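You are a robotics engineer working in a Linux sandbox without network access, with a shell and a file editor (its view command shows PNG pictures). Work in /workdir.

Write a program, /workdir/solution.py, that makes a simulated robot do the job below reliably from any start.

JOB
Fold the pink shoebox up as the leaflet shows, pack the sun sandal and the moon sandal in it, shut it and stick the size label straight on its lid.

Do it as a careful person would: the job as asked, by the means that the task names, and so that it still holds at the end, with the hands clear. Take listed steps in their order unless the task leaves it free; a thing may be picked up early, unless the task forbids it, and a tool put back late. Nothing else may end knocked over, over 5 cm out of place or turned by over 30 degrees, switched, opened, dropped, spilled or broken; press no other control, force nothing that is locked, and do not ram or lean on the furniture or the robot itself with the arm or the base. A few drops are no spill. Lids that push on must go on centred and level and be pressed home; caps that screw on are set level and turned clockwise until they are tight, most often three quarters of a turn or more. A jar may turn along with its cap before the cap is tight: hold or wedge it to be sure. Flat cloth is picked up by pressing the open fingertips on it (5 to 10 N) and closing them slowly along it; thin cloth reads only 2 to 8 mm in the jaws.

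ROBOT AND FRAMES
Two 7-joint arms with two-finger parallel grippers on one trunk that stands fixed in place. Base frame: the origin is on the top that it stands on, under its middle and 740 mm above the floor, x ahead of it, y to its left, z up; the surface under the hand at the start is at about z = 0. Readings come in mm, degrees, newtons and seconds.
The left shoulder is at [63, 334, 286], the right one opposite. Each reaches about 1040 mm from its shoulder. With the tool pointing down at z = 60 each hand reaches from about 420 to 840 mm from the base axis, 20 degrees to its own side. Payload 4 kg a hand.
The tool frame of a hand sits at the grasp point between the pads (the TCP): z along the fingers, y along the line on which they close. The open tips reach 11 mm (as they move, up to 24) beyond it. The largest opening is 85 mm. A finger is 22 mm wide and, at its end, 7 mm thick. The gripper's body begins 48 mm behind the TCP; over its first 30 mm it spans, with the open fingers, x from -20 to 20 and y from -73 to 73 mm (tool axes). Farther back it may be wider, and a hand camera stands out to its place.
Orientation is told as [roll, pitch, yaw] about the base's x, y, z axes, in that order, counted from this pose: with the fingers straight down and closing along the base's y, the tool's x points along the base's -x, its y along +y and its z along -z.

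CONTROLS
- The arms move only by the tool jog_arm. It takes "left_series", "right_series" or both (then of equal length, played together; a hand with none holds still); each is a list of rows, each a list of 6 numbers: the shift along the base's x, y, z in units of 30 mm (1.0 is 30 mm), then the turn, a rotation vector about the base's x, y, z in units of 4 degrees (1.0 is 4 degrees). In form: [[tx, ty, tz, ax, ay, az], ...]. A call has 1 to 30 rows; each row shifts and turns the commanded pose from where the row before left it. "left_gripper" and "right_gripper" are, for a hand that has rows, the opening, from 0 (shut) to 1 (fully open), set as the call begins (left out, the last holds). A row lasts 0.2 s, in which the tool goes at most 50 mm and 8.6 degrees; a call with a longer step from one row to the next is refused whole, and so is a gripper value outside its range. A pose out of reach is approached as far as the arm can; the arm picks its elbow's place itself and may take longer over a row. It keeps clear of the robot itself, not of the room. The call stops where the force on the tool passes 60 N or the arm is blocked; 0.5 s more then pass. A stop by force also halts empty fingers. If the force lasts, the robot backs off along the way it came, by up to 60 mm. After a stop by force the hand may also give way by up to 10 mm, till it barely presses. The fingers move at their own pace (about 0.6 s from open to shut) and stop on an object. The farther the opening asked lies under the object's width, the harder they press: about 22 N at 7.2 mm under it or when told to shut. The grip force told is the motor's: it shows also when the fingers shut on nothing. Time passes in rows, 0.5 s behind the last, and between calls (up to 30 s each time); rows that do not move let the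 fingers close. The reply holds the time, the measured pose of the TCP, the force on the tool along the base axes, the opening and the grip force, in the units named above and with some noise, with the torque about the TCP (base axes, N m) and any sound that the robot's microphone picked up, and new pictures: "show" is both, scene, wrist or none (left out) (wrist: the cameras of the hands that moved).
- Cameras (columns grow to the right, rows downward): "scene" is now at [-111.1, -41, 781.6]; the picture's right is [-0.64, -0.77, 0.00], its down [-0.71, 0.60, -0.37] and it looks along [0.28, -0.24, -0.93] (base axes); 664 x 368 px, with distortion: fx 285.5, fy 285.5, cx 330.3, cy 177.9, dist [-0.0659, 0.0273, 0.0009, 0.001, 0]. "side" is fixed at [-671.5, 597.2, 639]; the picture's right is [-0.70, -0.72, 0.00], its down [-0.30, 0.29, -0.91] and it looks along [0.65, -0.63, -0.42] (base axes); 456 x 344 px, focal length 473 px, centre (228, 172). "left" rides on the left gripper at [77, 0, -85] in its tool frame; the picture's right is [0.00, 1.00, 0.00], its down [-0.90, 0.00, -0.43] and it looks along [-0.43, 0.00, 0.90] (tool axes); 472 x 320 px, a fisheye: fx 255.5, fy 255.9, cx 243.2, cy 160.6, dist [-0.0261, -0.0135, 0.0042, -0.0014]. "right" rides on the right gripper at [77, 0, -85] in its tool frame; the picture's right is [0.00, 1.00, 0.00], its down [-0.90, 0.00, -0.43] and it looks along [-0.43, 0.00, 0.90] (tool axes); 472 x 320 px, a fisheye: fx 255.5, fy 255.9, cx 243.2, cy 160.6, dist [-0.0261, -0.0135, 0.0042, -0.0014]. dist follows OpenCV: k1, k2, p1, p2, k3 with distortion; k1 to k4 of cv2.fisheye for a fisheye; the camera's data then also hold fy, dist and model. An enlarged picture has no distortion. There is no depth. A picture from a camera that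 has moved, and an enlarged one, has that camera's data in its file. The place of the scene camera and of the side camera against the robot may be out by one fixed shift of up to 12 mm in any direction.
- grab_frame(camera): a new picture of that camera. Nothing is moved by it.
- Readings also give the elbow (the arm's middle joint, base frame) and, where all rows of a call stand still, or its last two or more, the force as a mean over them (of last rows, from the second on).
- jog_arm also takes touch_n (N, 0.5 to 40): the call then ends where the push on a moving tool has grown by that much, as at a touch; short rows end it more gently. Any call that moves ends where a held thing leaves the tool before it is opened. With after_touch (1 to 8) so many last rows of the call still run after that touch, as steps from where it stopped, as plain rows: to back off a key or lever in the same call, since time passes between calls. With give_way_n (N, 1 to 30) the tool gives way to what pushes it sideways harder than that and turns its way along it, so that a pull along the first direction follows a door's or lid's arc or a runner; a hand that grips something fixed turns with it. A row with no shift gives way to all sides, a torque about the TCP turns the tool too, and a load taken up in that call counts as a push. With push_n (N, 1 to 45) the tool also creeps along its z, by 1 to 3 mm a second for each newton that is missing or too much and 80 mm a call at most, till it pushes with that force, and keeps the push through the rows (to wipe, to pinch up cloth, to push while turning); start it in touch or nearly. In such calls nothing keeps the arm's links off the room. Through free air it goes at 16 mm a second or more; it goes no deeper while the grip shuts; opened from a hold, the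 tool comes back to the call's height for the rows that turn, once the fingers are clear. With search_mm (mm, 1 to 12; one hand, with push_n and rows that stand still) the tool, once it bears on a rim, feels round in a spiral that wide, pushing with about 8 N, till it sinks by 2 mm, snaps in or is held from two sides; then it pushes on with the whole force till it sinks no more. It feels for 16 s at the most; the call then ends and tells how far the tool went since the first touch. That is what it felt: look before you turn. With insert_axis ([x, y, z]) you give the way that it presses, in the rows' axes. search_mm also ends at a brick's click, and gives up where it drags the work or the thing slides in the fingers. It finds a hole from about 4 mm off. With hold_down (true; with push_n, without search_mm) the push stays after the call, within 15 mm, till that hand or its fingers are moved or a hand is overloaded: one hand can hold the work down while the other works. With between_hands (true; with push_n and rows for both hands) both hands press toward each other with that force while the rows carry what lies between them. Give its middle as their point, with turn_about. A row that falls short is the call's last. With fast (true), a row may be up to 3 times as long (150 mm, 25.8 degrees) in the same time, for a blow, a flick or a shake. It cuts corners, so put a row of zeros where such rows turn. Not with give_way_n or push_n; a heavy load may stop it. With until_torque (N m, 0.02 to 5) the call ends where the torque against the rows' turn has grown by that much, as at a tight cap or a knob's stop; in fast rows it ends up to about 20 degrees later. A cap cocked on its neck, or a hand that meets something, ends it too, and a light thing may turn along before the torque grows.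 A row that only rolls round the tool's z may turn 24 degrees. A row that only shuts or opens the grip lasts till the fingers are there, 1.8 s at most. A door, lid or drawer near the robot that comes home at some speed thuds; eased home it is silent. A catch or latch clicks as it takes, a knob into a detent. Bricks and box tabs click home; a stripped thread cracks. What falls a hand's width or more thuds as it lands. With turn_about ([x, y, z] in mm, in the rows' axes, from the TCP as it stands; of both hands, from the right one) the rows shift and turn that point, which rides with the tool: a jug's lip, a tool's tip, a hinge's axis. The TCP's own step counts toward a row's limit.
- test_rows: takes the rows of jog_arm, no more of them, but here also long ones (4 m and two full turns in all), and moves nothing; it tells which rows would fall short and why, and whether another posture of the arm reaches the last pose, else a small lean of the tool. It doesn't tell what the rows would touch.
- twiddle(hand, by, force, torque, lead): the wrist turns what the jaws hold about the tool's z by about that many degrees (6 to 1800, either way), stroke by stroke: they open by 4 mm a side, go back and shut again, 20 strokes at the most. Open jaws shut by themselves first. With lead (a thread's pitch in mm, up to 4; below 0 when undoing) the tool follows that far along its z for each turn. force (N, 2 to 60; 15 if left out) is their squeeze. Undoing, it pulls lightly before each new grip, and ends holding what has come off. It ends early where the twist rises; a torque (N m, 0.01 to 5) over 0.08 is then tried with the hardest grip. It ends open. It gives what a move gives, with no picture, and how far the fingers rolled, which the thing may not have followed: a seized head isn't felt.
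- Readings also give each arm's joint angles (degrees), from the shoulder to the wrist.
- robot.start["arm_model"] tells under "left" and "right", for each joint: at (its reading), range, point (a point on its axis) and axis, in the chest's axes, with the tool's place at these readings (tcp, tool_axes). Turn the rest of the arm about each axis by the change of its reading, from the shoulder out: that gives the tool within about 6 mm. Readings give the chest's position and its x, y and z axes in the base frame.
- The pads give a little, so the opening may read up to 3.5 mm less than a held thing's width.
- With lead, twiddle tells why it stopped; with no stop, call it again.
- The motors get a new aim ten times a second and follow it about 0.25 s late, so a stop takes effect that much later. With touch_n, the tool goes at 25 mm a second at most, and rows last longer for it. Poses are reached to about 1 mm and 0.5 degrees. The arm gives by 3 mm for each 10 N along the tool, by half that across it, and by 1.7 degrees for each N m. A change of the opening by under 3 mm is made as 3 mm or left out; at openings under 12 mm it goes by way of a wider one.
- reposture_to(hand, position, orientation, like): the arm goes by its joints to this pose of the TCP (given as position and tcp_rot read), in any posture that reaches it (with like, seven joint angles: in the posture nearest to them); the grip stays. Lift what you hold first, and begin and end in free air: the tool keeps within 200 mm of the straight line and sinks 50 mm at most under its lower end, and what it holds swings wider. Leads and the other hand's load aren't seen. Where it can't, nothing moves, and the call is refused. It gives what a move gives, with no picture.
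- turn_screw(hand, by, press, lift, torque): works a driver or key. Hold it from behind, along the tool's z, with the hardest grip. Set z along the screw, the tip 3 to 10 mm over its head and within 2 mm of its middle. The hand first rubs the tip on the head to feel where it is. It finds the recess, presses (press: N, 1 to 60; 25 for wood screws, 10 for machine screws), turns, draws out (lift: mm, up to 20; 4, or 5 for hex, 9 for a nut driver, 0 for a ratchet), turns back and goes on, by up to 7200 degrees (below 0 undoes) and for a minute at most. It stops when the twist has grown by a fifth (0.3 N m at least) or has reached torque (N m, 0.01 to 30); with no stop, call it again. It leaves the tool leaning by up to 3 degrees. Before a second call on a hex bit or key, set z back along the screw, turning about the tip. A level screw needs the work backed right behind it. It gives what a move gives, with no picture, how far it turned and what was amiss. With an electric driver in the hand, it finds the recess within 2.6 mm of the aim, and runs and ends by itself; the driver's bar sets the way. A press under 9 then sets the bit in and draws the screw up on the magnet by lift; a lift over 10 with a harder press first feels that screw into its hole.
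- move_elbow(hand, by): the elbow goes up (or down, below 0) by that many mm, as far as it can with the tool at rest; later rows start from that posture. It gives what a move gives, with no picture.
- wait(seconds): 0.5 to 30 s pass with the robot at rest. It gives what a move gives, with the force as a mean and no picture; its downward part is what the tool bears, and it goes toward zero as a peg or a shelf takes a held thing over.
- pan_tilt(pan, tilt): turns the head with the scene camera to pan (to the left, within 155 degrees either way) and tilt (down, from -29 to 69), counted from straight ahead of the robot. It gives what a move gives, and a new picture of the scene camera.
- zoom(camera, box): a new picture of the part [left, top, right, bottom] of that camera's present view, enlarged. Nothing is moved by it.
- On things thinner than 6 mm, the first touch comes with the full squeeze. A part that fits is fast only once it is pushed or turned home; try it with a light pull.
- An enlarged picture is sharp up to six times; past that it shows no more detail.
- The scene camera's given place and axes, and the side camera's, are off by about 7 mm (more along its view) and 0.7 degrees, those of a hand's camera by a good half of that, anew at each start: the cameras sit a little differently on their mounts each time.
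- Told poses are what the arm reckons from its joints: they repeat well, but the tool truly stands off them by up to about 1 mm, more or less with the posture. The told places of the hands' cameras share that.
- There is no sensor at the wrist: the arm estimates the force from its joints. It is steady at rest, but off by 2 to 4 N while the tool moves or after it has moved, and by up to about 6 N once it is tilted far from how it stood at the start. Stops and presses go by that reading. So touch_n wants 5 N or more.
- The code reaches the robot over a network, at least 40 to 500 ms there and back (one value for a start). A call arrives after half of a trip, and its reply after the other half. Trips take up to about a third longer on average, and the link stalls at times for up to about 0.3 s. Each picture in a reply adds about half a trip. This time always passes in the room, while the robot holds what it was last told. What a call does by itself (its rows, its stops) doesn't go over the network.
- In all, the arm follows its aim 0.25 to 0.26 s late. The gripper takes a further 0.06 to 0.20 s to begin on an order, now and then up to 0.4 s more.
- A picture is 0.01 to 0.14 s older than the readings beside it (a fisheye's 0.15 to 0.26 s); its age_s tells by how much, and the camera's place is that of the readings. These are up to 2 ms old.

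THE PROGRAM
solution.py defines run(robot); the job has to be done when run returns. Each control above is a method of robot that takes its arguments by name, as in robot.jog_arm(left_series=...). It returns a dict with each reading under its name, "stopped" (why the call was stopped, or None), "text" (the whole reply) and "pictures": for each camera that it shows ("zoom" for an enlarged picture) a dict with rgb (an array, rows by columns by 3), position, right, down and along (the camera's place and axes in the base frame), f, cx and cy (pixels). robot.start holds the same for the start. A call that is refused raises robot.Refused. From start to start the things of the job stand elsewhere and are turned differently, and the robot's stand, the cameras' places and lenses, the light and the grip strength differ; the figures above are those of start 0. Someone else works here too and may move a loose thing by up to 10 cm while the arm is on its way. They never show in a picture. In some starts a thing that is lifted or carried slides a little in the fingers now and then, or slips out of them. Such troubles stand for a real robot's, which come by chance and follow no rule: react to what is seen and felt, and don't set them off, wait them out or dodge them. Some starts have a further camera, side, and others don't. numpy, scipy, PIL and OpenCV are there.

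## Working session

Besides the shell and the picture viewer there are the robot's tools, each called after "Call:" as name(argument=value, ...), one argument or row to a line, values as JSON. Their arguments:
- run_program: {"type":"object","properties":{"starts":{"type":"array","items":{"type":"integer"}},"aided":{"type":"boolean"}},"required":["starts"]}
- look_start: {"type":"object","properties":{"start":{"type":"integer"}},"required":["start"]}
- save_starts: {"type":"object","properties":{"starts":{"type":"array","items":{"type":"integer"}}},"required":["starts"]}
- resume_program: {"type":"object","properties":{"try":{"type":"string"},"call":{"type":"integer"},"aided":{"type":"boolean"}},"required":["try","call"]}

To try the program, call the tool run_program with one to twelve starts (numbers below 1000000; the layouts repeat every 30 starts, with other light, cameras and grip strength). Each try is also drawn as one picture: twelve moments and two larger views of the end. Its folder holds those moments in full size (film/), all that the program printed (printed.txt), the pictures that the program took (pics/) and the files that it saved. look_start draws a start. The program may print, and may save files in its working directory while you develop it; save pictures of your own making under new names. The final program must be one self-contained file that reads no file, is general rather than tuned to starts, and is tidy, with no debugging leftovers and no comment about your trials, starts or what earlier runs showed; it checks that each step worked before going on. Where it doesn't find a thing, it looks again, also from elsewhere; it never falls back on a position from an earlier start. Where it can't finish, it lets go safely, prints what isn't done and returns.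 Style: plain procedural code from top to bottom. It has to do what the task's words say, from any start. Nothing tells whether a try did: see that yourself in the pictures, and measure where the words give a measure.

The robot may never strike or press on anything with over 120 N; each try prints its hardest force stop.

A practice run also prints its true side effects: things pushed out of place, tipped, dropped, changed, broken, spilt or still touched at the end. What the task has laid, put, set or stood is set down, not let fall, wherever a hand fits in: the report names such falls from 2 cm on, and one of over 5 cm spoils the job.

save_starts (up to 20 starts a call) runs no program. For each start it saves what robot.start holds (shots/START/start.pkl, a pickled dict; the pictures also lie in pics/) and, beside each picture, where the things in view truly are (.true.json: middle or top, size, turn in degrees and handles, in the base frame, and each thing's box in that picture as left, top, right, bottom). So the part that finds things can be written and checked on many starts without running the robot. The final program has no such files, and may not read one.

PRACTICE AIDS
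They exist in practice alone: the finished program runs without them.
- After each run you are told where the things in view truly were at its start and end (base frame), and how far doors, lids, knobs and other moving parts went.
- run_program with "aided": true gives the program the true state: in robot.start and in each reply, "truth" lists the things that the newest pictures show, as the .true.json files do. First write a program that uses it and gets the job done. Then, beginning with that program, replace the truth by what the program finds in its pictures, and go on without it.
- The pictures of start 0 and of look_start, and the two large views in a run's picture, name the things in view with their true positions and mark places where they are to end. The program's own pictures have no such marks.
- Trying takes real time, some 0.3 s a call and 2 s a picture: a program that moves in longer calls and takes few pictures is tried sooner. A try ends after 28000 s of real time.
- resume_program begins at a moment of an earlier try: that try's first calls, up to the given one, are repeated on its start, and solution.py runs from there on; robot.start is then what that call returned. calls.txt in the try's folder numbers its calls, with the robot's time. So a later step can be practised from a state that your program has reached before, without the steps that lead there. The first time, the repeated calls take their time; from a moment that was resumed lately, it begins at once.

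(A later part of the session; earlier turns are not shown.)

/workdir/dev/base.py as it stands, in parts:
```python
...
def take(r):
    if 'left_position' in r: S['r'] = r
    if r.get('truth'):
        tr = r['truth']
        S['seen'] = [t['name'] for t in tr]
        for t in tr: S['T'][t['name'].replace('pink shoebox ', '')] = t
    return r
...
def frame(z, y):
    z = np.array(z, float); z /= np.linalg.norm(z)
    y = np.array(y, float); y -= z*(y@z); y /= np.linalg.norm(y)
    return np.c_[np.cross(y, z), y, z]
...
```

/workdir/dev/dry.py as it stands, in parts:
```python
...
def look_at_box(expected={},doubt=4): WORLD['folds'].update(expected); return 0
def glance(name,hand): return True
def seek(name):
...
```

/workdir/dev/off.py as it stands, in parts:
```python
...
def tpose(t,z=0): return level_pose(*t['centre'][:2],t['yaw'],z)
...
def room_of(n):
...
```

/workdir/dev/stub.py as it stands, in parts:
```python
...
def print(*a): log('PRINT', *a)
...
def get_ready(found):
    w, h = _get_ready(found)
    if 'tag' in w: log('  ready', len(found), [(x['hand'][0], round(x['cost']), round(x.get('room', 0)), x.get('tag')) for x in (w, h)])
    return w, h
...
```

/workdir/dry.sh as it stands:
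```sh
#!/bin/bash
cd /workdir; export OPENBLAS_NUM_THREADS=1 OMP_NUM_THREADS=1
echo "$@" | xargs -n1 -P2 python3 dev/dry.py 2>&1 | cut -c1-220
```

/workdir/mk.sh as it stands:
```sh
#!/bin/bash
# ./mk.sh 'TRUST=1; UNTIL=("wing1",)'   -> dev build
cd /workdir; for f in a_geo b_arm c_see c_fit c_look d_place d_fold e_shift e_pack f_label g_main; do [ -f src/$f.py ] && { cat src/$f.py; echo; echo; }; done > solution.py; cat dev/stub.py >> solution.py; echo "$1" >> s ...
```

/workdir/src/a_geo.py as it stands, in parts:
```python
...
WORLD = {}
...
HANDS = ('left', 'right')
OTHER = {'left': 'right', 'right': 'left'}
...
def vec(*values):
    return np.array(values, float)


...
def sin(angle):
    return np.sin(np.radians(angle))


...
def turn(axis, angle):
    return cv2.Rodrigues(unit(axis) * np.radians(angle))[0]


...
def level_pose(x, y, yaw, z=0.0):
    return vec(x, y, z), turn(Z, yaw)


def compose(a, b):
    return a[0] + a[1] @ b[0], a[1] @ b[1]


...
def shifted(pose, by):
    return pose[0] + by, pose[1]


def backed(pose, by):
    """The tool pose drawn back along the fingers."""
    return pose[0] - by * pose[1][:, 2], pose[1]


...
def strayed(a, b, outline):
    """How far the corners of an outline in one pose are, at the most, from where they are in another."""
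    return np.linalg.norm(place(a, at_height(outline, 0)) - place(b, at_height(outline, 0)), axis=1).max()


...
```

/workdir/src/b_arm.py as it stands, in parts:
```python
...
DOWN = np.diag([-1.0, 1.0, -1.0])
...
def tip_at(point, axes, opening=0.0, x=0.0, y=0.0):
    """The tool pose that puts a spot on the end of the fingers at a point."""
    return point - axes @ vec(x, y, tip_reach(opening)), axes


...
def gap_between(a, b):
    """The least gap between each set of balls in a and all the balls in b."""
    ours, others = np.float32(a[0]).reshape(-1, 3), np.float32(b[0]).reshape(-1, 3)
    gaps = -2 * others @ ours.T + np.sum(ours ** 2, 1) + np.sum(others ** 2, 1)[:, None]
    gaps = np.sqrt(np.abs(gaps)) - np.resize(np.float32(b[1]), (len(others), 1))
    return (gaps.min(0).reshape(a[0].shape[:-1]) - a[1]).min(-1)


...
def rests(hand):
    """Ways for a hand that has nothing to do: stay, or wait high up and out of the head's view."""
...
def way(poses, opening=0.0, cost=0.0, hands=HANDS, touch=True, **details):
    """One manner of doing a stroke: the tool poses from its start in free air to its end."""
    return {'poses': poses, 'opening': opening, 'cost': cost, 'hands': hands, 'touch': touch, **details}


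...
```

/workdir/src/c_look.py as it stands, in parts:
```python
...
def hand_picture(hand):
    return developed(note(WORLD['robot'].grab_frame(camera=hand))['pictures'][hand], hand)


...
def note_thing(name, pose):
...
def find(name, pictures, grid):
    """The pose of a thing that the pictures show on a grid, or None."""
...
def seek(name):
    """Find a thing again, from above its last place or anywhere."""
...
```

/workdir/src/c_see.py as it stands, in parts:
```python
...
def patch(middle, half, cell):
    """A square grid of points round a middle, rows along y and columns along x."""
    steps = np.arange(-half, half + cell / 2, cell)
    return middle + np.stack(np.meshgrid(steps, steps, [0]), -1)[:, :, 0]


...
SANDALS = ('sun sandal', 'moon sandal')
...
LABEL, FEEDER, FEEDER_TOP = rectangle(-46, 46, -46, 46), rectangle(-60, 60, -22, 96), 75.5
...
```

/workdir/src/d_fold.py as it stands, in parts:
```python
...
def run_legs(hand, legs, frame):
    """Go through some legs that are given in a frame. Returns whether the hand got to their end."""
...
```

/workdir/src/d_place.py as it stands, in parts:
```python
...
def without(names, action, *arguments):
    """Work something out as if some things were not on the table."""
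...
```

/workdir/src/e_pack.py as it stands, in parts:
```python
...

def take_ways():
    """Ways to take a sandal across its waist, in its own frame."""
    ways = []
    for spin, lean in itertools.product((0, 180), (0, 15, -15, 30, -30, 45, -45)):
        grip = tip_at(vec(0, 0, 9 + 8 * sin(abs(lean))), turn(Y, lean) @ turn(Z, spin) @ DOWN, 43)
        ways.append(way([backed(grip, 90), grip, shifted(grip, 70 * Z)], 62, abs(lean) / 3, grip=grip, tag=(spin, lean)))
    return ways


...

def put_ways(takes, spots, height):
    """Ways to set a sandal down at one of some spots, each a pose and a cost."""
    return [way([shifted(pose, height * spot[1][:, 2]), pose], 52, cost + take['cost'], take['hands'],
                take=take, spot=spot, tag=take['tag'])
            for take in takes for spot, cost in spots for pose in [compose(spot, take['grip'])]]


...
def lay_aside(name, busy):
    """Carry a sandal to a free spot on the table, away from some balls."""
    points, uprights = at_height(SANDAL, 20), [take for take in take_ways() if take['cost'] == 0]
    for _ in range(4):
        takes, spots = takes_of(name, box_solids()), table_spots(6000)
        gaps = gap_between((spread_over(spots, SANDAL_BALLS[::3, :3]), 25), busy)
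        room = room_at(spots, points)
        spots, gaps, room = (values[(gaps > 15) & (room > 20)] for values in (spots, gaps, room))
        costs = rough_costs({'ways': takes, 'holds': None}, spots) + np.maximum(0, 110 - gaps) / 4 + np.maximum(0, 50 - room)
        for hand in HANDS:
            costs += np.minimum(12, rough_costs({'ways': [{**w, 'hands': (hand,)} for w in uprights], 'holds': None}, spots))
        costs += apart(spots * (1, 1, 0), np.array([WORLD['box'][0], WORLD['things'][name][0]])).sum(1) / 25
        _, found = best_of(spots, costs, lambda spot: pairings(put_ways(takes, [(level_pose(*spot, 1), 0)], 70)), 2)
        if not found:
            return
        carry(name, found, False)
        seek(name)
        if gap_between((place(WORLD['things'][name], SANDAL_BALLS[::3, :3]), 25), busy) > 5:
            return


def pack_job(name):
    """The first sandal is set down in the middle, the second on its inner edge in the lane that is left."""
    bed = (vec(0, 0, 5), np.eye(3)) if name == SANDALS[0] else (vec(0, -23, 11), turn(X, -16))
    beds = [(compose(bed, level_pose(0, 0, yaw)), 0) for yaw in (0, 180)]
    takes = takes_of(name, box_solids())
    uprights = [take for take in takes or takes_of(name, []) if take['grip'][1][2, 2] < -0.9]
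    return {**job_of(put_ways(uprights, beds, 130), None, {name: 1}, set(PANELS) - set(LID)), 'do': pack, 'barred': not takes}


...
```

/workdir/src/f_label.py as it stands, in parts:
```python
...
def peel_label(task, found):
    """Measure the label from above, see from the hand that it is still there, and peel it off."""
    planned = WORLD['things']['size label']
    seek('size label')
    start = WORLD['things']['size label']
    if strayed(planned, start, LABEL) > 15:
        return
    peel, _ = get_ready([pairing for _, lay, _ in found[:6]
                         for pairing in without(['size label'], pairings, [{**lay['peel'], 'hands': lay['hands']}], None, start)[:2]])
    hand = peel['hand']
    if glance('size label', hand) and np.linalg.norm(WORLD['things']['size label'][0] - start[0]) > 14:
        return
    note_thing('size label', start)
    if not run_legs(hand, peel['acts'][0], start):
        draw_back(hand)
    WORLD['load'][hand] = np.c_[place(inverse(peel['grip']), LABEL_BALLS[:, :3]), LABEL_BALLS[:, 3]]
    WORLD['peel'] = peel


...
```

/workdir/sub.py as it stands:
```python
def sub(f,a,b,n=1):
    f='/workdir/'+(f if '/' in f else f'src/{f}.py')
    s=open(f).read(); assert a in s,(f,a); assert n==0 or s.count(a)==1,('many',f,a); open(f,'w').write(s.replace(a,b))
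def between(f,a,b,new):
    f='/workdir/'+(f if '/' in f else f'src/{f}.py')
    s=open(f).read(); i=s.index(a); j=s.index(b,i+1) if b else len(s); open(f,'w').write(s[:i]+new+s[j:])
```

```bash
cd /workdir && cat > /tmp/e.py <<'EOF'
exec(open('sub.py').read())
s=open('src/e_pack.py').read()
a=s.index("def take_ways"); b=s.index("def put_ways")
s=s[:a]+'''def take_ways(leans=(0, 15, -15, 30, -30, 45, -45), rolls=(0,), spots=(0,)):
    """Ways to take a sandal across its waist, in its own frame."""
    ways = []
    for spin, lean, roll, x in itertools.product((0, 180), leans, rolls, spots):
        axes = turn(X, roll) @ turn(Y, lean) @ turn(Z, spin) @ DOWN
        grip = tip_at(vec(x, 0, 9 + 8 * sin(abs(lean)) + 14 * sin(abs(roll))), axes, 43)
        ways.append(way([backed(grip, 90), grip, shifted(grip, 70 * Z)], 62, abs(lean) / 3 + abs(roll) + abs(x) / 2,
                        grip=grip, upright=abs(lean) < 20 and roll == x == 0, tag=(spin, lean, roll, x)))
    return ways


def takes_of(name, card):
    """The best grips in which a hand can take a sandal from where it lies; odd ones are tried in a tight corner."""
    takes = []
    for ways in (take_ways(), take_ways(spots=(20, -20)) + take_ways(rolls=(12, -12), spots=(0, 20, -20))):
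        for hand in HANDS:
            aside, best = [rest['balls'] for rest in rests(OTHER[hand])], {}
            for found in without([name], options, hand, ways, WORLD['things'][name], card):
                if id(found['grip']) not in best and any(gap_between(balls, found['balls']) > 18 for balls in aside):
                    best[id(found['grip'])] = {**found, 'hands': (hand,)}
            takes += best.values()
        if any(take['cost'] < 30 for take in takes):
            break
    return sorted(takes, key=lambda take: take['cost'] - 40 * take['upright'])[:20]


'''+s[b:]
s=s.replace("[take for take in take_ways() if take['cost'] == 0]","take_ways([0])")
s=s.replace("if take['grip'][1][2, 2] < -0.9]","if take['upright']]")
open('src/e_pack.py','w').write(s)
EOF
python3 /tmp/e.py; cat > /tmp/s.py <<'EOF'
exec(open('dev/off.py').read())
for n in map(int,sys.argv[1:]):
    T=room_of(n)
    for k in SANDALS: WORLD['folds'][k]=0
    for k in SANDALS: note_thing(k,compose(tpose(T[k]),level_pose(0,0,90)))
    note_thing('size label',WORLD['label'])
    for k in SANDALS:
        t0=time.time(); tk=takes_of(k,[])
        tk2=sorted(tk,key=lambda t:t['cost'])
        if not tk or tk2[0]['cost']>15: print(n,k[:3],round(time.time()-t0,1),len(tk),sum(t['upright'] for t in tk),[(t['hand'][0],t['tag'],round(t['cost']),round(t['room'])) for t in tk2[:4]])
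EOF
export OPENBLAS_NUM_THREADS=1; python3 /tmp/s.py $(seq 0 14) > /tmp/o1 & python3 /tmp/s.py $(seq 15 29) > /tmp/o2; wait; cat /tmp/o1 /tmp/o2
```

```text
1 sun 0.0 6 2 [('l', (0, -15, 0, 0), 26, 20), ('l', (0, -30, 0, 0), 30, 28), ('l', (180, -15, 0, 0), 31, 20), ('l', (180, -30, 0, 0), 35, 28)]
3 moo 0.0 2 2 [('r', (180, 0, 0, 0), 21, 18), ('r', (0, 0, 0, 0), 25, 15)]
9 sun 0.0 15 6 [('r', (180, 15, 0, 0), 27, 17), ('r', (180, -30, 0, 0), 29, 18), ('r', (0, 15, 0, 0), 31, 17), ('r', (0, -30, 0, 0), 32, 18)]
13 sun 0.3 20 0 [('l', (0, 0, 12, 0), 34, 17), ('r', (180, 0, 12, 0), 36, 17), ('r', (0, 0, 12, 0), 36, 17), ('l', (180, 0, 12, 0), 38, 17)]
18 sun 0.0 6 6 [('l', (0, -15, 0, 0), 16, 28), ('l', (180, -15, 0, 0), 26, 28), ('l', (0, 0, 0, 0), 27, 11), ('l', (180, 0, 0, 0), 35, 11)]
19 moo 0.2 20 0 [('l', (0, -45, 0, 0), 35, 19), ('r', (180, -30, 0, -20), 38, 20), ('r', (180, -30, 0, 0), 38, 9), ('r', (0, -30, 0, -20), 41, 20)]
25 sun 0.0 8 4 [('l', (0, 15, 0, 0), 23, 21), ('r', (180, 15, 0, 0), 25, 21), ('l', (180, 15, 0, 0), 25, 21), ('l', (0, 30, 0, 0), 26, 24)]
29 sun 0.0 4 4 [('l', (180, -15, 0, 0), 18, 36), ('l', (0, 0, 0, 0), 23, 17), ('l', (0, -15, 0, 0), 26, 18), ('l', (180, 0, 0, 0), 27, 17)]
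```

```bash
cd /workdir && cat > /tmp/e.py <<'EOF'
s=open('src/f_label.py').read()
a=s.index("    planned = WORLD['things']['size label']"); b=s.index("    if not run_legs(hand, peel['acts'][0], start)")
s=s[:a]+'''    planned = WORLD['things']['size label']
    for _ in range(2):
        seek('size label')
        start = WORLD['things']['size label']
        if strayed(planned, start, LABEL) > 15:
            return
        peels = [{**lay['peel'], 'hands': lay['hands']} for _, lay, _ in found[:6]]
        peel, _ = get_ready([pairing for w in peels for pairing in without(['size label'], pairings, [w], None, start)[:2]])
        hand = peel['hand']
        seen = find('size label', [hand_picture(hand)], patch(start[0] * (1, 1, 0), 170, 2))
        if seen and np.linalg.norm(seen[0] - start[0]) < 14:
            break
'''+s[b:]
open('src/f_label.py','w').write(s)
EOF
python3 /tmp/e.py; ./dry.sh 13 25; ./mk.sh 'TRUST=2; MOST=5; PATIENCE=2500'
```

```text
Traceback (most recent call last):
  File "g_main", line 57, in work
  File "f_label", line 78, in peel_label
  File "c_look", line 71, in find
  File "c_see", line 265, in find_label
ValueError: not enough values to unpack (expected 3, got 1)
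25 FAIL label not enough values to unpack (expected 3, got 1) F P D D D D D 26 32 55 26 F S 33 15 14 45 37 F 54 12 52 10 52 30 F S 18 F S 3 14 8 13 t841 cpu88
Traceback (most recent call last):
  File "g_main", line 57, in work
  File "f_label", line 78, in peel_label
  File "c_look", line 71, in find
  File "c_see", line 265, in find_label
ValueError: not enough values to unpack (expected 3, got 1)
13 FAIL label not enough values to unpack (expected 3, got 1) F P P D D D 31 F S 33 63 60 F S 16 19 11 44 53 F S 34 41 45 17 55 17 19 38 F 38 7 24 t884 cpu92
```

```bash
cd /workdir && grep -n "glance" dev/dry.py; sed -i 's/^def glance(/def find(name, *a): return WORLD["things"][name]\ndef glance(/' dev/dry.py; grep -n "def find" dev/dry.py
```

```text
11:def glance(name,hand): return True
11:def find(name, *a): return WORLD["things"][name]
19:def find_sheet(p,frame): return frame
```

Call:
run_program(
  starts=[73,37,55,58,47,59,63,99,50,30,44,112],
  aided=true,
)

```text
start 73: the program ran to its end; ended at 1506 s after 670 calls; force stops 1, the hardest at 60 N; side effects: none; picture: runs/080_start73/film.png
truly, at the start (base frame, mm): pink shoebox middle [221.0, -433.0, 1.0], turned -38.0 degrees; sun sandal middle [144.0, -37.0, 14.0], turned -3.0 degrees; pink shoebox inside top [223.0, -429.0, 2.0], turned -38.0 degrees; moon sandal middle [283.0, -123.0, 14.0], turned -48.0 degrees; size label middle [527.0, -488.0, 75.0], turned -68.0 degrees; leaflet middle [538.0, -18.0, 133.0], turned -48.0 degrees; pink shoebox right inner wall middle [375.0, -551.0, 1.0], turned to 0.0 degrees (shut 90.0, open 0.0); pink shoebox right wall top middle [347.0, -529.0, 1.0], turned to 0.0 degrees (shut 90.0, open 0.0); pink shoebox tuck flap middle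 [390.0, -213.0, 1.0], turned to -0.0 degrees (shut 90.0, open 0.0); pink shoebox right outer wall middle [318.0, -507.0, 1.0], turned to -0.0 degrees (shut 90.0, open 0.0); pink shoebox right front ear middle [254.0, -575.0, 1.0], turned to -0.0 degrees (shut 90.0, open 0.0); label feeder middle [562.0, -474.0, 38.0], turned -68.0 degrees; pink shoebox right back ear middle [367.0, -428.0, 1.0], turned to 0.0 degrees (shut 90.0, open 0.0); pink shoebox lid middle [335.0, -284.0, 1.0], turned to -0.0 degrees (shut 90.0, open 0.0); pink shoebox left lid wing middle [252.0, -219.0, 1.0], turned to 0.0 degrees (shut 90.0, open 0.0); pink shoebox right lid wing middle [420.0, -348.0, 1.0], turned to 0.0 degrees (shut 90.0, open 0.0)
truly, at the end (base frame, mm): pink shoebox middle [366.0, -337.0, 1.0], turned -40.0 degrees; sun sandal middle [385.0, -309.0, 16.0], turned 50.0 degrees; pink shoebox inside top [368.0, -334.0, 2.0], turned -40.0 degrees; moon sandal middle [352.0, -357.0, 16.0], turned -130.0 degrees; size label middle [381.0, -347.0, 68.0], turned -38.0 degrees; pink shoebox right wall top middle [432.0, -392.0, 69.0], turned to 92.2 degrees (shut 90.0, open 0.0); pink shoebox lid middle [366.0, -336.0, 67.0], turned to 91.5 degrees (shut 90.0, open 0.0); pink shoebox right lid wing middle [425.0, -386.0, 41.0], turned to 95.8 degrees (shut 90.0, open 0.0); pink shoebox right front ear middle [410.0, -417.0, 34.0], turned to 89.5 degrees (shut 90.0, open 0.0); pink shoebox right inner wall middle [430.0, -390.0, 35.0], turned to 87.2 degrees (shut 90.0, open 0.0); pink shoebox right outer wall middle [434.0, -393.0, 35.0], turned to 89.6 degrees (shut 90.0, open 0.0); pink shoebox front wall middle [327.0, -383.0, 35.0], turned to 89.4 degrees (shut 90.0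, open 0.0); pink shoebox tuck flap middle [328.0, -381.0, 34.0], turned to 88.1 degrees (shut 90.0, open 0.0); pink shoebox right back ear middle [453.0, -366.0, 33.0], turned to 89.5 degrees (shut 90.0, open 0.0); pink shoebox left wall top middle [299.0, -281.0, 69.0], turned to 91.2 degrees (shut 90.0, open 0.0); pink shoebox back wall middle [404.0, -291.0, 35.0], turned to 90.5 degrees (shut 90.0, open 0.0)
truly, parts that move: pink shoebox right inner wall turns from 90 (shut) to 0 (open) degrees: 0 at the start, 0 to 140 on the way, 87.2 at the end; pink shoebox right wall top turns from 90 (shut) to 0 (open) degrees: 0 at the start, -0.2 to 95.8 on the way, 92.2 at the end; pink shoebox tuck flap turns from 90 (shut) to 0 (open) degrees: -0 at the start, -0 to 141.8 on the way, 88.1 at the end; pink shoebox right outer wall turns from 90 (shut) to 0 (open) degrees: -0 at the start, -0.1 to 90.5 on the way, 89.6 at the end; pink shoebox right front ear turns from 90 (shut) to 0 (open) degrees: -0 at the start, -73.4 to 147 on the way, 89.5 at the end; pink shoebox right back ear turns from 90 (shut) to 0 (open) degrees: 0 at the start, -6.3 to 148.5 on the way, 89.5 at the end; pink shoebox lid turns from 90 (shut) to 0 (open) degrees: -0 at the start, -90.9 to 91.5 on the way, 91.5 at the end; pink shoebox left lid wing turns from 90 (shut) to 0 (open) degrees: 0 at the start, -1.5 to 165.6 on the way, 96.9 at the end

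start 37: the program ran to its end; ended at 1750 s after 783 calls; force stops 1, the hardest at 60 N; side effects: none; picture: runs/080_start37/film.png
truly, at the start (base frame, mm): pink shoebox middle [23.0, -157.0, 1.0], turned -90.0 degrees; sun sandal middle [202.0, 158.0, 14.0], turned -129.0 degrees; pink shoebox inside top [27.0, -158.0, 2.0], turned -90.0 degrees; moon sandal middle [236.0, 27.0, 14.0], turned -74.0 degrees; size label middle [227.0, -425.0, 75.0], turned -96.0 degrees; label feeder middle [264.0, -428.0, 38.0], turned -96.0 degrees; leaflet middle [451.0, -245.0, 133.0], turned -92.0 degrees; heel tip carton middle [508.0, -800.0, 12.0], turned -180.0 degrees; pink shoebox tuck flap middle [300.0, -159.0, 1.0], turned to -0.0 degrees (shut 90.0, open 0.0); pink shoebox left lid wing middle [212.0, -53.0, 1.0], turned to 0.0 degrees (shut 90.0, open 0.0); sample box lid middle [303.0, -775.0, 16.0], turned 0.0 degrees; pink shoebox lid middle [210.0, -159.0, 1.0], turned to -0.0 degrees (shut 90.0, open 0.0); pink shoebox left back ear middle [116.0, -45.0, 1.0], turned to 0.0 degrees (shut 90.0, open 0.0); pink shoebox right lid wing middle [211.0, -264.0, 1.0], turned to 0.0 degrees (shut 90.0, open 0.0); pink shoebox back wall middle [117.0, -158.0, 1.0], turned to -0.0 degrees (shut 90.0, open 0.0)
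truly, at the end (base frame, mm): pink shoebox middle [390.0, 267.0, 1.0], turned -135.0 degrees; sun sandal middle [415.0, 244.0, 16.0], turned -46.0 degrees; moon sandal middle [380.0, 292.0, 16.0], turned -47.0 degrees; size label middle [381.0, 257.0, 68.0], turned -135.0 degrees; pink shoebox right wall top middle [329.0, 207.0, 69.0], turned to 94.0 degrees (shut 90.0, open 0.0); pink shoebox lid middle [391.0, 267.0, 67.0], turned to 91.5 degrees (shut 90.0, open 0.0); pink shoebox left wall top middle [451.0, 328.0, 69.0], turned to 91.3 degrees (shut 90.0, open 0.0); pink shoebox right lid wing middle [334.0, 212.0, 41.0], turned to 92.4 degrees (shut 90.0, open 0.0); pink shoebox back wall middle [432.0, 225.0, 35.0], turned to 90.5 degrees (shut 90.0, open 0.0); pink shoebox right inner wall middle [331.0, 209.0, 35.0], turned to 85.4 degrees (shut 90.0, open 0.0); pink shoebox right outer wall middle [327.0, 205.0, 35.0], turned to 89.6 degrees (shut 90.0, open 0.0); pink shoebox right front ear middle [305.0, 230.0, 34.0], turned to 89.5 degrees (shut 90.0, open 0.0); pink shoebox left lid wing middle [446.0, 322.0, 41.0], turned to 94.7 degrees (shut 90.0, open 0.0); pink shoebox front wall middle [348.0, 310.0, 35.0], turned to 89.5 degrees (shut 90.0, open 0.0); pink shoebox tuck flap middle [349.0, 309.0, 34.0], turned to 88.1 degrees (shut 90.0, open 0.0); pink shoebox left inner wall middle [449.0, 326.0, 35.0], turned to 88.1 degrees (shut 90.0, open 0.0)
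truly, parts that move: pink shoebox tuck flap turns from 90 (shut) to 0 (open) degrees: -0 at the start, -0 to 144.1 on the way, 88.1 at the end; pink shoebox left lid wing turns from 90 (shut) to 0 (open) degrees: 0 at the start, -1.5 to 164.2 on the way, 94.7 at the end; pink shoebox lid turns from 90 (shut) to 0 (open) degrees: -0 at the start, -90 to 91.5 on the way, 91.5 at the end; pink shoebox left back ear turns from 90 (shut) to 0 (open) degrees: 0 at the start, -6.6 to 148.2 on the way, 89.5 at the end; pink shoebox right lid wing turns from 90 (shut) to 0 (open) degrees: 0 at the start, -1.6 to 159 on the way, 92.4 at the end; pink shoebox back wall turns from 90 (shut) to 0 (open) degrees: -0 at the start, -0.2 to 141.4 on the way, 90.5 at the end; pink shoebox right back ear turns from 90 (shut) to 0 (open) degrees: 0 at the start, -6.6 to 148.1 on the way, 89.5 at the end; pink shoebox right outer wall turns from 90 (shut) to 0 (open) degrees: -0 at the start, -0.1 to 90.5 on the way, 89.6 at the end

start 55: the program ran to its end; ended at 1218 s after 646 calls; force stops 0; side effects: none; picture: runs/080_start55/film.png
truly, at the start (base frame, mm): pink shoebox middle [244.0, -413.0, 1.0], turned -60.0 degrees; sun sandal middle [121.0, -31.0, 14.0], turned -62.0 degrees; pink shoebox inside top [247.0, -411.0, 2.0], turned -60.0 degrees; moon sandal middle [216.0, -117.0, 14.0], turned -43.0 degrees; size label middle [498.0, -583.0, 75.0], turned -29.0 degrees; label feeder middle [515.0, -551.0, 38.0], turned -29.0 degrees; leaflet middle [462.0, 0.0, 133.0], turned -46.0 degrees; pink shoebox right back ear middle [380.0, -465.0, 1.0], turned to 0.0 degrees (shut 90.0, open 0.0); pink shoebox right lid wing middle [459.0, -412.0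, 1.0], turned to 0.0 degrees (shut 90.0, open 0.0); pink shoebox right inner wall middle [341.0, -582.0, 1.0], turned to 0.0 degrees (shut 90.0, open 0.0); pink shoebox right wall top middle [323.0, -551.0, 1.0], turned to 0.0 degrees (shut 90.0, open 0.0); pink shoebox right outer wall middle [305.0, -520.0, 1.0], turned to -0.0 degrees (shut 90.0, open 0.0); pink shoebox back wall middle [325.0, -367.0, 1.0], turned to -0.0 degrees (shut 90.0, open 0.0); pink shoebox lid middle [406.0, -320.0, 1.0], turned to -0.0 degrees (shut 90.0, open 0.0); pink shoebox right front ear middle [220.0, -557.0, 1.0], turned to -0.0 degrees (shut 90.0, open 0.0); pink shoebox tuck flap middle [484.0, -276.0, 1.0], turned to -0.0 degrees (shut 90.0, open 0.0)
truly, at the end (base frame, mm): pink shoebox middle [352.0, -384.0, 1.0], turned -51.0 degrees; sun sandal middle [378.0, -369.0, 16.0], turned -147.0 degrees; pink shoebox inside top [355.0, -382.0, 2.0], turned -51.0 degrees; moon sandal middle [333.0, -399.0, 16.0], turned -142.0 degrees; size label middle [366.0, -397.0, 68.0], turned -52.0 degrees; pink shoebox right wall top middle [406.0, -452.0, 69.0], turned to 94.4 degrees (shut 90.0, open 0.0); pink shoebox lid middle [353.0, -384.0, 67.0], turned to 91.5 degrees (shut 90.0, open 0.0); pink shoebox right lid wing middle [401.0, -444.0, 41.0], turned to 96.1 degrees (shut 90.0, open 0.0); pink shoebox right inner wall middle [404.0, -449.0, 35.0], turned to 84.9 degrees (shut 90.0, open 0.0); pink shoebox right outer wall middle [407.0, -453.0, 35.0], turned to 89.6 degrees (shut 90.0, open 0.0); pink shoebox right front ear middle [380.0, -472.0, 34.0], turned to 89.5 degrees (shut 90.0, open 0.0); pink shoebox right back ear middle [432.0, -431.0, 33.0], turned to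 89.6 degrees (shut 90.0, open 0.0); pink shoebox left wall top middle [299.0, -317.0, 69.0], turned to 90.5 degrees (shut 90.0, open 0.0); leaflet middle [462.0, 0.0, 133.0], turned -46.0 degrees; pink shoebox front wall middle [305.0, -422.0, 35.0], turned to 89.4 degrees (shut 90.0, open 0.0); pink shoebox tuck flap middle [307.0, -420.0, 34.0], turned to 88.1 degrees (shut 90.0, open 0.0)
truly, parts that move: pink shoebox right back ear turns from 90 (shut) to 0 (open) degrees: 0 at the start, -5 to 148.3 on the way, 89.6 at the end; pink shoebox right lid wing turns from 90 (shut) to 0 (open) degrees: 0 at the start, -1.6 to 164.5 on the way, 96.1 at the end; pink shoebox right inner wall turns from 90 (shut) to 0 (open) degrees: 0 at the start, 0 to 139.6 on the way, 84.9 at the end; pink shoebox right wall top turns from 90 (shut) to 0 (open) degrees: 0 at the start, 0 to 96.1 on the way, 94.4 at the end; pink shoebox right outer wall turns from 90 (shut) to 0 (open) degrees: -0 at the start, -0.1 to 90.4 on the way, 89.6 at the end; pink shoebox back wall turns from 90 (shut) to 0 (open) degrees: -0 at the start, -0 to 140.2 on the way, 90.5 at the end; pink shoebox lid turns from 90 (shut) to 0 (open) degrees: -0 at the start, -90.5 to 91.5 on the way, 91.5 at the end; pink shoebox right front ear turns from 90 (shut) to 0 (open) degrees: -0 at the start, -73.3 to 146.8 on the way, 89.5 at the end

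start 58: the program ran to its end; ended at 1355 s after 634 calls; force stops 0; side effects: none; picture: runs/080_start58/film.png
truly, at the start (base frame, mm): pink shoebox middle [255.0, -417.0, 1.0], turned -46.0 degrees; sun sandal middle [106.0, -81.0, 14.0], turned -150.0 degrees; pink shoebox inside top [258.0, -414.0, 2.0], turned -46.0 degrees; moon sandal middle [265.0, -157.0, 14.0], turned -27.0 degrees; size label middle [585.0, -625.0, 75.0], turned -32.0 degrees; label feeder middle [605.0, -594.0, 38.0], turned -32.0 degrees; pink shoebox right inner wall middle [390.0, -557.0, 1.0], turned to 0.0 degrees (shut 90.0, open 0.0); pink shoebox right wall top middle [366.0, -531.0, 1.0], turned to 0.0 degrees (shut 90.0, open 0.0); leaflet middle [522.0, -106.0, 133.0], turned -42.0 degrees; pink shoebox right outer wall middle [340.0, -505.0, 1.0], turned to -0.0 degrees (shut 90.0, open 0.0); pink shoebox right back ear middle [400.0, -433.0, 1.0], turned to 0.0 degrees (shut 90.0, open 0.0); pink shoebox right front ear middle [267.0, -562.0, 1.0], turned to -0.0 degrees (shut 90.0, open 0.0); pink shoebox right lid wing middle [464.0, -362.0, 1.0], turned to 0.0 degrees (shut 90.0, open 0.0); pink shoebox back wall middle [323.0, -351.0, 1.0], turned to -0.0 degrees (shut 90.0, open 0.0); pink shoebox front wall middle [188.0, -482.0, 1.0], turned to 0.0 degrees (shut 90.0, open 0.0); pink shoebox lid middle [390.0, -287.0, 1.0], turned to -0.0 degrees (shut 90.0, open 0.0)
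truly, at the end (base frame, mm): pink shoebox middle [345.0, -390.0, 1.0], turned -54.0 degrees; sun sandal middle [375.0, -376.0, 16.0], turned 33.0 degrees; pink shoebox inside top [348.0, -388.0, 2.0], turned -54.0 degrees; moon sandal middle [327.0, -412.0, 16.0], turned -146.0 degrees; size label middle [359.0, -405.0, 68.0], turned -54.0 degrees; pink shoebox right wall top middle [395.0, -461.0, 69.0], turned to 91.6 degrees (shut 90.0, open 0.0); pink shoebox lid middle [345.0, -390.0, 67.0], turned to 91.5 degrees (shut 90.0, open 0.0); pink shoebox right front ear middle [368.0, -480.0, 34.0], turned to 89.5 degrees (shut 90.0, open 0.0); pink shoebox right lid wing middle [390.0, -453.0, 41.0], turned to 96.0 degrees (shut 90.0, open 0.0); pink shoebox right outer wall middle [397.0, -462.0, 35.0], turned to 89.6 degrees (shut 90.0, open 0.0); pink shoebox right inner wall middle [394.0, -458.0, 35.0], turned to 87.8 degrees (shut 90.0, open 0.0); pink shoebox front wall middle [296.0, -426.0, 35.0], turned to 89.4 degrees (shut 90.0, open 0.0); pink shoebox tuck flap middle [298.0, -424.0, 34.0], turned to 88.1 degrees (shut 90.0, open 0.0); pink shoebox right back ear middle [422.0, -441.0, 33.0], turned to 89.5 degrees (shut 90.0, open 0.0); leaflet middle [522.0, -106.0, 133.0], turned -42.0 degrees; pink shoebox left wall top middle [295.0, -320.0, 69.0], turned to 91.4 degrees (shut 90.0, open 0.0)
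truly, parts that move: pink shoebox right inner wall turns from 90 (shut) to 0 (open) degrees: 0 at the start, 0 to 139.5 on the way, 87.8 at the end; pink shoebox right wall top turns from 90 (shut) to 0 (open) degrees: 0 at the start, 0 to 92.6 on the way, 91.6 at the end; pink shoebox right outer wall turns from 90 (shut) to 0 (open) degrees: -0 at the start, -0.1 to 90.5 on the way, 89.6 at the end; pink shoebox right back ear turns from 90 (shut) to 0 (open) degrees: 0 at the start, -3.1 to 148.9 on the way, 89.5 at the end; pink shoebox right front ear turns from 90 (shut) to 0 (open) degrees: -0 at the start, -72.7 to 147.3 on the way, 89.5 at the end; pink shoebox right lid wing turns from 90 (shut) to 0 (open) degrees: 0 at the start, -1.6 to 164.4 on the way, 96 at the end; pink shoebox back wall turns from 90 (shut) to 0 (open) degrees: -0 at the start, -0.1 to 138.2 on the way, 90.5 at the end; pink shoebox front wall turns from 90 (shut) to 0 (open) degrees: 0 at the start, 0 to 162 on the way, 89.4 at the end

start 47: the program ran to its end; ended at 1340 s after 667 calls; force stops 0; side effects: none; picture: runs/080_start47/film.png
truly, at the start (base frame, mm): pink shoebox middle [277.0, -442.0, 1.0], turned -62.0 degrees; sun sandal middle [114.0, -77.0, 14.0], turned -150.0 degrees; pink shoebox inside top [281.0, -440.0, 2.0], turned -62.0 degrees; moon sandal middle [330.0, -90.0, 14.0], turned -68.0 degrees; size label middle [628.0, -440.0, 75.0], turned -30.0 degrees; leaflet middle [580.0, -61.0, 133.0], turned -49.0 degrees; pink shoebox left lid wing middle [393.0, -260.0, 1.0], turned to 0.0 degrees (shut 90.0, open 0.0); pink shoebox right back ear middle [412.0, -497.0, 1.0], turned to 0.0 degrees (shut 90.0, open 0.0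); pink shoebox right lid wing middle [493.0, -446.0, 1.0], turned to 0.0 degrees (shut 90.0, open 0.0); pink shoebox left back ear middle [305.0, -299.0, 1.0], turned to 0.0 degrees (shut 90.0, open 0.0); pink shoebox back wall middle [360.0, -397.0, 1.0], turned to -0.0 degrees (shut 90.0, open 0.0); pink shoebox lid middle [442.0, -353.0, 1.0], turned to -0.0 degrees (shut 90.0, open 0.0); pink shoebox right outer wall middle [335.0, -550.0, 1.0], turned to -0.0 degrees (shut 90.0, open 0.0); pink shoebox right wall top middle [353.0, -582.0, 1.0], turned to 0.0 degrees (shut 90.0, open 0.0); pink shoebox left inner wall middle [185.0, -270.0, 1.0], turned to 0.0 degrees (shut 90.0, open 0.0); pink shoebox right inner wall middle [370.0, -613.0, 1.0], turned to 0.0 degrees (shut 90.0, open 0.0)
truly, at the end (base frame, mm): pink shoebox middle [334.0, -334.0, 1.0], turned -54.0 degrees; sun sandal middle [364.0, -318.0, 16.0], turned 38.0 degrees; pink shoebox inside top [337.0, -332.0, 2.0], turned -54.0 degrees; moon sandal middle [313.0, -352.0, 16.0], turned -146.0 degrees; size label middle [347.0, -348.0, 68.0], turned -54.0 degrees; pink shoebox right wall top middle [385.0, -404.0, 69.0], turned to 93.1 degrees (shut 90.0, open 0.0); pink shoebox lid middle [335.0, -334.0, 67.0], turned to 91.5 degrees (shut 90.0, open 0.0); pink shoebox left wall top middle [284.0, -264.0, 69.0], turned to 90.2 degrees (shut 90.0, open 0.0); pink shoebox right lid wing middle [380.0, -397.0, 41.0], turned to 95.3 degrees (shut 90.0, open 0.0); pink shoebox back wall middle [383.0, -299.0, 35.0], turned to 90.5 degrees (shut 90.0, open 0.0); pink shoebox right back ear middle [411.0, -385.0, 33.0], turned to 89.5 degrees (shut 90.0, open 0.0); pink shoebox right inner wall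 middle [383.0, -402.0, 35.0], turned to 86.2 degrees (shut 90.0, open 0.0); pink shoebox right outer wall middle [386.0, -406.0, 35.0], turned to 89.6 degrees (shut 90.0, open 0.0); pink shoebox right front ear middle [358.0, -424.0, 34.0], turned to 89.5 degrees (shut 90.0, open 0.0); pink shoebox left lid wing middle [289.0, -271.0, 41.0], turned to 95.7 degrees (shut 90.0, open 0.0); pink shoebox tuck flap middle [287.0, -368.0, 34.0], turned to 88.1 degrees (shut 90.0, open 0.0)
truly, parts that move: pink shoebox left lid wing turns from 90 (shut) to 0 (open) degrees: 0 at the start, -1.6 to 164.3 on the way, 95.7 at the end; pink shoebox right back ear turns from 90 (shut) to 0 (open) degrees: 0 at the start, -5.4 to 149.1 on the way, 89.5 at the end; pink shoebox right lid wing turns from 90 (shut) to 0 (open) degrees: 0 at the start, -1.5 to 163.5 on the way, 95.3 at the end; pink shoebox left back ear turns from 90 (shut) to 0 (open) degrees: 0 at the start, -4.4 to 148.1 on the way, 89.5 at the end; pink shoebox back wall turns from 90 (shut) to 0 (open) degrees: -0 at the start, -0.1 to 138.2 on the way, 90.5 at the end; pink shoebox lid turns from 90 (shut) to 0 (open) degrees: -0 at the start, -90.7 to 91.5 on the way, 91.5 at the end; pink shoebox right outer wall turns from 90 (shut) to 0 (open) degrees: -0 at the start, -0.1 to 90.5 on the way, 89.6 at the end; pink shoebox right wall top turns from 90 (shut) to 0 (open) degrees: 0 at the start, -0.3 to 95.9 on the way, 93.1 at the end

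start 59: the program ran to its end; ended at 1238 s after 632 calls; force stops 0; side effects: none; picture: runs/080_start59/film.png
truly, at the start (base frame, mm): pink shoebox middle [303.0, -364.0, 1.0], turned -51.0 degrees; sun sandal middle [109.0, -98.0, 14.0], turned -32.0 degrees; pink shoebox inside top [306.0, -361.0, 2.0], turned -51.0 degrees; moon sandal middle [282.0, -125.0, 14.0], turned -40.0 degrees; size label middle [600.0, -501.0, 75.0], turned -37.0 degrees; pink shoebox right front ear middle [301.0, -510.0, 1.0], turned to -0.0 degrees (shut 90.0, open 0.0); pink shoebox right outer wall middle [380.0, -460.0, 1.0], turned to -0.0 degrees (shut 90.0, open 0.0); pink shoebox right wall top middle [402.0, -488.0, 1.0], turned to 0.0 degrees (shut 90.0, open 0.0); pink shoebox right inner wall middle [425.0, -516.0, 1.0], turned to 0.0 degrees (shut 90.0, open 0.0); pink shoebox front wall middle [230.0, -422.0, 1.0], turned to 0.0 degrees (shut 90.0, open 0.0); pink shoebox right back ear middle [446.0, -394.0, 1.0], turned to 0.0 degrees (shut 90.0, open 0.0); leaflet middle [594.0, -73.0, 133.0], turned -50.0 degrees; pink shoebox back wall middle [377.0, -305.0, 1.0], turned to -0.0 degrees (shut 90.0, open 0.0); pink shoebox left lid wing middle [384.0, -164.0, 1.0], turned to 0.0 degrees (shut 90.0, open 0.0); pink shoebox left front ear middle [161.0, -334.0, 1.0], turned to -0.0 degrees (shut 90.0, open 0.0); pink shoebox right lid wing middle [516.0, -329.0, 1.0], turned to 0.0 degrees (shut 90.0, open 0.0)
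truly, at the end (base frame, mm): pink shoebox middle [349.0, -296.0, 1.0], turned -46.0 degrees; sun sandal middle [381.0, -279.0, 16.0], turned -138.0 degrees; pink shoebox inside top [352.0, -293.0, 2.0], turned -46.0 degrees; moon sandal middle [332.0, -315.0, 16.0], turned -138.0 degrees; size label middle [362.0, -305.0, 68.0], turned -46.0 degrees; pink shoebox right wall top middle [409.0, -357.0, 69.0], turned to 87.4 degrees (shut 90.0, open 0.0); pink shoebox lid middle [350.0, -295.0, 67.0], turned to 91.5 degrees (shut 90.0, open 0.0); pink shoebox right front ear middle [385.0, -381.0, 34.0], turned to 89.5 degrees (shut 90.0, open 0.0); pink shoebox right lid wing middle [403.0, -351.0, 41.0], turned to 95.8 degrees (shut 90.0, open 0.0); pink shoebox left wall top middle [289.0, -234.0, 69.0], turned to 90.1 degrees (shut 90.0, open 0.0); pink shoebox right outer wall middle [411.0, -359.0, 35.0], turned to 89.6 degrees (shut 90.0, open 0.0); pink shoebox right inner wall middle [407.0, -355.0, 36.0], turned to 92.0 degrees (shut 90.0, open 0.0); pink shoebox right back ear middle [433.0, -334.0, 33.0], turned to 89.5 degrees (shut 90.0, open 0.0); pink shoebox front wall middle [306.0, -338.0, 35.0], turned to 89.4 degrees (shut 90.0, open 0.0); pink shoebox tuck flap middle [308.0, -336.0, 34.0], turned to 88.1 degrees (shut 90.0, open 0.0); pink shoebox left back ear middle [313.0, -211.0, 33.0], turned to 89.5 degrees (shut 90.0, open 0.0)
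truly, parts that move: pink shoebox right front ear turns from 90 (shut) to 0 (open) degrees: -0 at the start, -72.1 to 142.6 on the way, 89.5 at the end; pink shoebox right outer wall turns from 90 (shut) to 0 (open) degrees: -0 at the start, -0.2 to 90.4 on the way, 89.6 at the end; pink shoebox right wall top turns from 90 (shut) to 0 (open) degrees: 0 at the start, 0 to 88.7 on the way, 87.4 at the end; pink shoebox right inner wall turns from 90 (shut) to 0 (open) degrees: 0 at the start, 0 to 138.9 on the way, 92 at the end; pink shoebox front wall turns from 90 (shut) to 0 (open) degrees: 0 at the start, 0 to 161.8 on the way, 89.4 at the end; pink shoebox right back ear turns from 90 (shut) to 0 (open) degrees: 0 at the start, -4.9 to 148.1 on the way, 89.5 at the end; pink shoebox back wall turns from 90 (shut) to 0 (open) degrees: -0 at the start, -0.1 to 140 on the way, 90.5 at the end; pink shoebox left lid wing turns from 90 (shut) to 0 (open) degrees: 0 at the start, -1.6 to 163.6 on the way, 95.5 at the end

start 63: the program ran to its end; ended at 1365 s after 684 calls; force stops 0; side effects: none; picture: runs/080_start63/film.png
truly, at the start (base frame, mm): pink shoebox middle [306.0, 490.0, 1.0], turned 173.0 degrees; sun sandal middle [332.0, 55.0, 14.0], turned -19.0 degrees; pink shoebox inside top [305.0, 486.0, 2.0], turned 173.0 degrees; moon sandal middle [38.0, 145.0, 14.0], turned -13.0 degrees; size label middle [299.0, 723.0, 75.0], turned 101.0 degrees; pink shoebox left lid wing middle [387.0, 290.0, 1.0], turned to 0.0 degrees (shut 90.0, open 0.0); pink shoebox tuck flap middle [271.0, 216.0, 1.0], turned to -0.0 degrees (shut 90.0, open 0.0); pink shoebox left outer wall middle [427.0, 474.0, 1.0], turned to -0.0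 degrees (shut 90.0, open 0.0); pink shoebox left front ear middle [430.0, 567.0, 1.0], turned to -0.0 degrees (shut 90.0, open 0.0); pink shoebox left wall top middle [463.0, 469.0, 1.0], turned to 0.0 degrees (shut 90.0, open 0.0); pink shoebox front wall middle [318.0, 583.0, 1.0], turned to 0.0 degrees (shut 90.0, open 0.0); pink shoebox left back ear middle [406.0, 384.0, 1.0], turned to 0.0 degrees (shut 90.0, open 0.0); pink shoebox left inner wall middle [499.0, 465.0, 1.0], turned to 0.0 degrees (shut 90.0, open 0.0); pink shoebox back wall middle [294.0, 396.0, 1.0], turned to -0.0 degrees (shut 90.0, open 0.0); pink shoebox lid middle [282.0, 304.0, 1.0], turned to 0.0 degrees (shut 90.0, open 0.0); label feeder middle [263.0, 716.0, 38.0], turned 101.0 degrees
truly, at the end (base frame, mm): pink shoebox middle [390.0, 104.0, 1.0], turned -60.0 degrees; sun sandal middle [419.0, 116.0, 16.0], turned -154.0 degrees; pink shoebox inside top [393.0, 106.0, 2.0], turned -60.0 degrees; moon sandal middle [367.0, 92.0, 16.0], turned 29.0 degrees; size label middle [401.0, 90.0, 68.0], turned -59.0 degrees; pink shoebox right wall top middle [434.0, 30.0, 69.0], turned to 91.7 degrees (shut 90.0, open 0.0); pink shoebox lid middle [390.0, 104.0, 67.0], turned to 91.5 degrees (shut 90.0, open 0.0); pink shoebox right lid wing middle [429.0, 38.0, 41.0], turned to 96.2 degrees (shut 90.0, open 0.0); pink shoebox right inner wall middle [432.0, 32.0, 35.0], turned to 87.7 degrees (shut 90.0, open 0.0); pink shoebox right outer wall middle [435.0, 28.0, 35.0], turned to 89.6 degrees (shut 90.0, open 0.0); pink shoebox left wall top middle [346.0, 178.0, 69.0], turned to 93.4 degrees (shut 90.0, open 0.0); pink shoebox right back ear middle [462.0, 47.0, 33.0], turned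 to 89.5 degrees (shut 90.0, open 0.0); pink shoebox front wall middle [338.0, 73.0, 35.0], turned to 89.4 degrees (shut 90.0, open 0.0); pink shoebox tuck flap middle [340.0, 75.0, 34.0], turned to 88.1 degrees (shut 90.0, open 0.0); pink shoebox back wall middle [441.0, 134.0, 35.0], turned to 90.5 degrees (shut 90.0, open 0.0); pink shoebox left lid wing middle [351.0, 171.0, 41.0], turned to 95.9 degrees (shut 90.0, open 0.0)
truly, parts that move: pink shoebox left lid wing turns from 90 (shut) to 0 (open) degrees: 0 at the start, -1.1 to 164.6 on the way, 95.9 at the end; pink shoebox tuck flap turns from 90 (shut) to 0 (open) degrees: -0 at the start, -0.1 to 141.6 on the way, 88.1 at the end; pink shoebox left outer wall turns from 90 (shut) to 0 (open) degrees: -0 at the start, -0 to 90.5 on the way, 89.6 at the end; pink shoebox left front ear turns from 90 (shut) to 0 (open) degrees: -0 at the start, -71.4 to 148.6 on the way, 89.5 at the end; pink shoebox left wall top turns from 90 (shut) to 0 (open) degrees: 0 at the start, -0.2 to 95.4 on the way, 93.4 at the end; pink shoebox front wall turns from 90 (shut) to 0 (open) degrees: 0 at the start, 0 to 161.4 on the way, 89.4 at the end; pink shoebox left back ear turns from 90 (shut) to 0 (open) degrees: 0 at the start, -4.2 to 148.5 on the way, 89.6 at the end; pink shoebox left inner wall turns from 90 (shut) to 0 (open) degrees: 0 at the start, 0 to 139.3 on the way, 85.9 at the end

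start 99: the program ran to its end; ended at 1070 s after 560 calls; force stops 0; side effects: none; picture: runs/080_start99/film.png
truly, at the start (base frame, mm): pink shoebox middle [325.0, 481.0, 1.0], turned 93.0 degrees; sun sandal middle [117.0, 98.0, 14.0], turned 53.0 degrees; pink shoebox inside top [321.0, 480.0, 2.0], turned 93.0 degrees; moon sandal middle [283.0, 156.0, 14.0], turned 85.0 degrees; size label middle [150.0, 672.0, 75.0], turned 66.0 degrees; pink shoebox right front ear middle [411.0, 598.0, 1.0], turned to -0.0 degrees (shut 90.0, open 0.0); pink shoebox right outer wall middle [319.0, 603.0, 1.0], turned to -0.0 degrees (shut 90.0, open 0.0); pink shoebox right wall top middle [317.0, 639.0, 1.0], turned to 0.0 degrees (shut 90.0, open 0.0); pink shoebox right inner wall middle [315.0, 675.0, 1.0], turned to 0.0 degrees (shut 90.0, open 0.0); pink shoebox front wall middle [419.0, 486.0, 1.0], turned to 0.0 degrees (shut 90.0, open 0.0); pink shoebox right back ear middle [227.0, 588.0, 1.0], turned to 0.0 degrees (shut 90.0, open 0.0); pink shoebox left inner wall middle [336.0, 286.0, 1.0], turned to 0.0 degrees (shut 90.0, open 0.0); pink shoebox back wall middle [231.0, 476.0, 1.0], turned to -0.0 degrees (shut 90.0, open 0.0); pink shoebox left front ear middle [424.0, 373.0, 1.0], turned to -0.0 degrees (shut 90.0, open 0.0); pink shoebox left wall top middle [334.0, 322.0, 1.0], turned to 0.0 degrees (shut 90.0, open 0.0); pink shoebox left outer wall middle [332.0, 358.0, 1.0], turned to -0.0 degrees (shut 90.0, open 0.0)
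truly, at the end (base frame, mm): pink shoebox middle [293.0, 64.0, 1.0], turned 41.0 degrees; sun sandal middle [382.0, -245.0, 14.0], turned 169.0 degrees; pink shoebox inside top [290.0, 67.0, 2.0], turned 41.0 degrees; moon sandal middle [360.0, -128.0, 14.0], turned 104.0 degrees; size label middle [150.0, 672.0, 75.0], turned 66.0 degrees; pink shoebox right wall top middle [377.0, 136.0, 67.0], turned to -57.0 degrees (shut 90.0, open 0.0); pink shoebox left back ear middle [195.0, 42.0, 41.0], turned to 84.6 degrees (shut 90.0, open 0.0); pink shoebox right back ear middle [328.0, 155.0, 41.0], turned to 89.2 degrees (shut 90.0, open 0.0); pink shoebox right outer wall middle [368.0, 128.0, 34.0], turned to 72.4 degrees (shut 90.0, open 0.0); pink shoebox right inner wall middle [388.0, 146.0, 36.0], turned to -84.2 degrees (shut 90.0, open 0.0); pink shoebox right front ear middle [382.0, 91.0, 37.0], turned to 90.9 degrees (shut 90.0, open 0.0); pink shoebox left front ear middle [250.0, -23.0, 37.0], turned to 83.4 degrees (shut 90.0, open 0.0); pink shoebox left lid wing middle [120.0, 102.0, 82.0], turned to -1.1 degrees (shut 90.0, open 0.0); pink shoebox left outer wall middle [200.0, -16.0, 1.0], turned to 0.4 degrees (shut 90.0, open 0.0); pink shoebox back wall middle [246.0, 119.0, 33.0], turned to 69.0 degrees (shut 90.0, open 0.0); pink shoebox right lid wing middle [281.0, 240.0, 82.0], turned to -1.0 degrees (shut 90.0, open 0.0)
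truly, parts that move: pink shoebox right front ear turns from 90 (shut) to 0 (open) degrees: -0 at the start, -65.9 to 163.5 on the way, 90.9 at the end; pink shoebox right outer wall turns from 90 (shut) to 0 (open) degrees: -0 at the start, -14.1 to 133 on the way, 72.4 at the end; pink shoebox right wall top turns from 90 (shut) to 0 (open) degrees: 0 at the start, -96.4 to 5.6 on the way, -57 at the end; pink shoebox right inner wall turns from 90 (shut) to 0 (open) degrees: 0 at the start, -140 to 0.7 on the way, -84.2 at the end; pink shoebox front wall turns from 90 (shut) to 0 (open) degrees: 0 at the start, 0 to 159.9 on the way, 77.4 at the end; pink shoebox right back ear turns from 90 (shut) to 0 (open) degrees: 0 at the start, -8.7 to 155.6 on the way, 89.2 at the end; pink shoebox left inner wall turns from 90 (shut) to 0 (open) degrees: 0 at the start, 0 to 0.2 on the way, -0 at the end; pink shoebox back wall turns from 90 (shut) to 0 (open) degrees: -0 at the start, -2.3 to 142.4 on the way, 69 at the end

start 50: the program ran to its end; ended at 1226 s after 610 calls; force stops 0; side effects: none; picture: runs/080_start50/film.png
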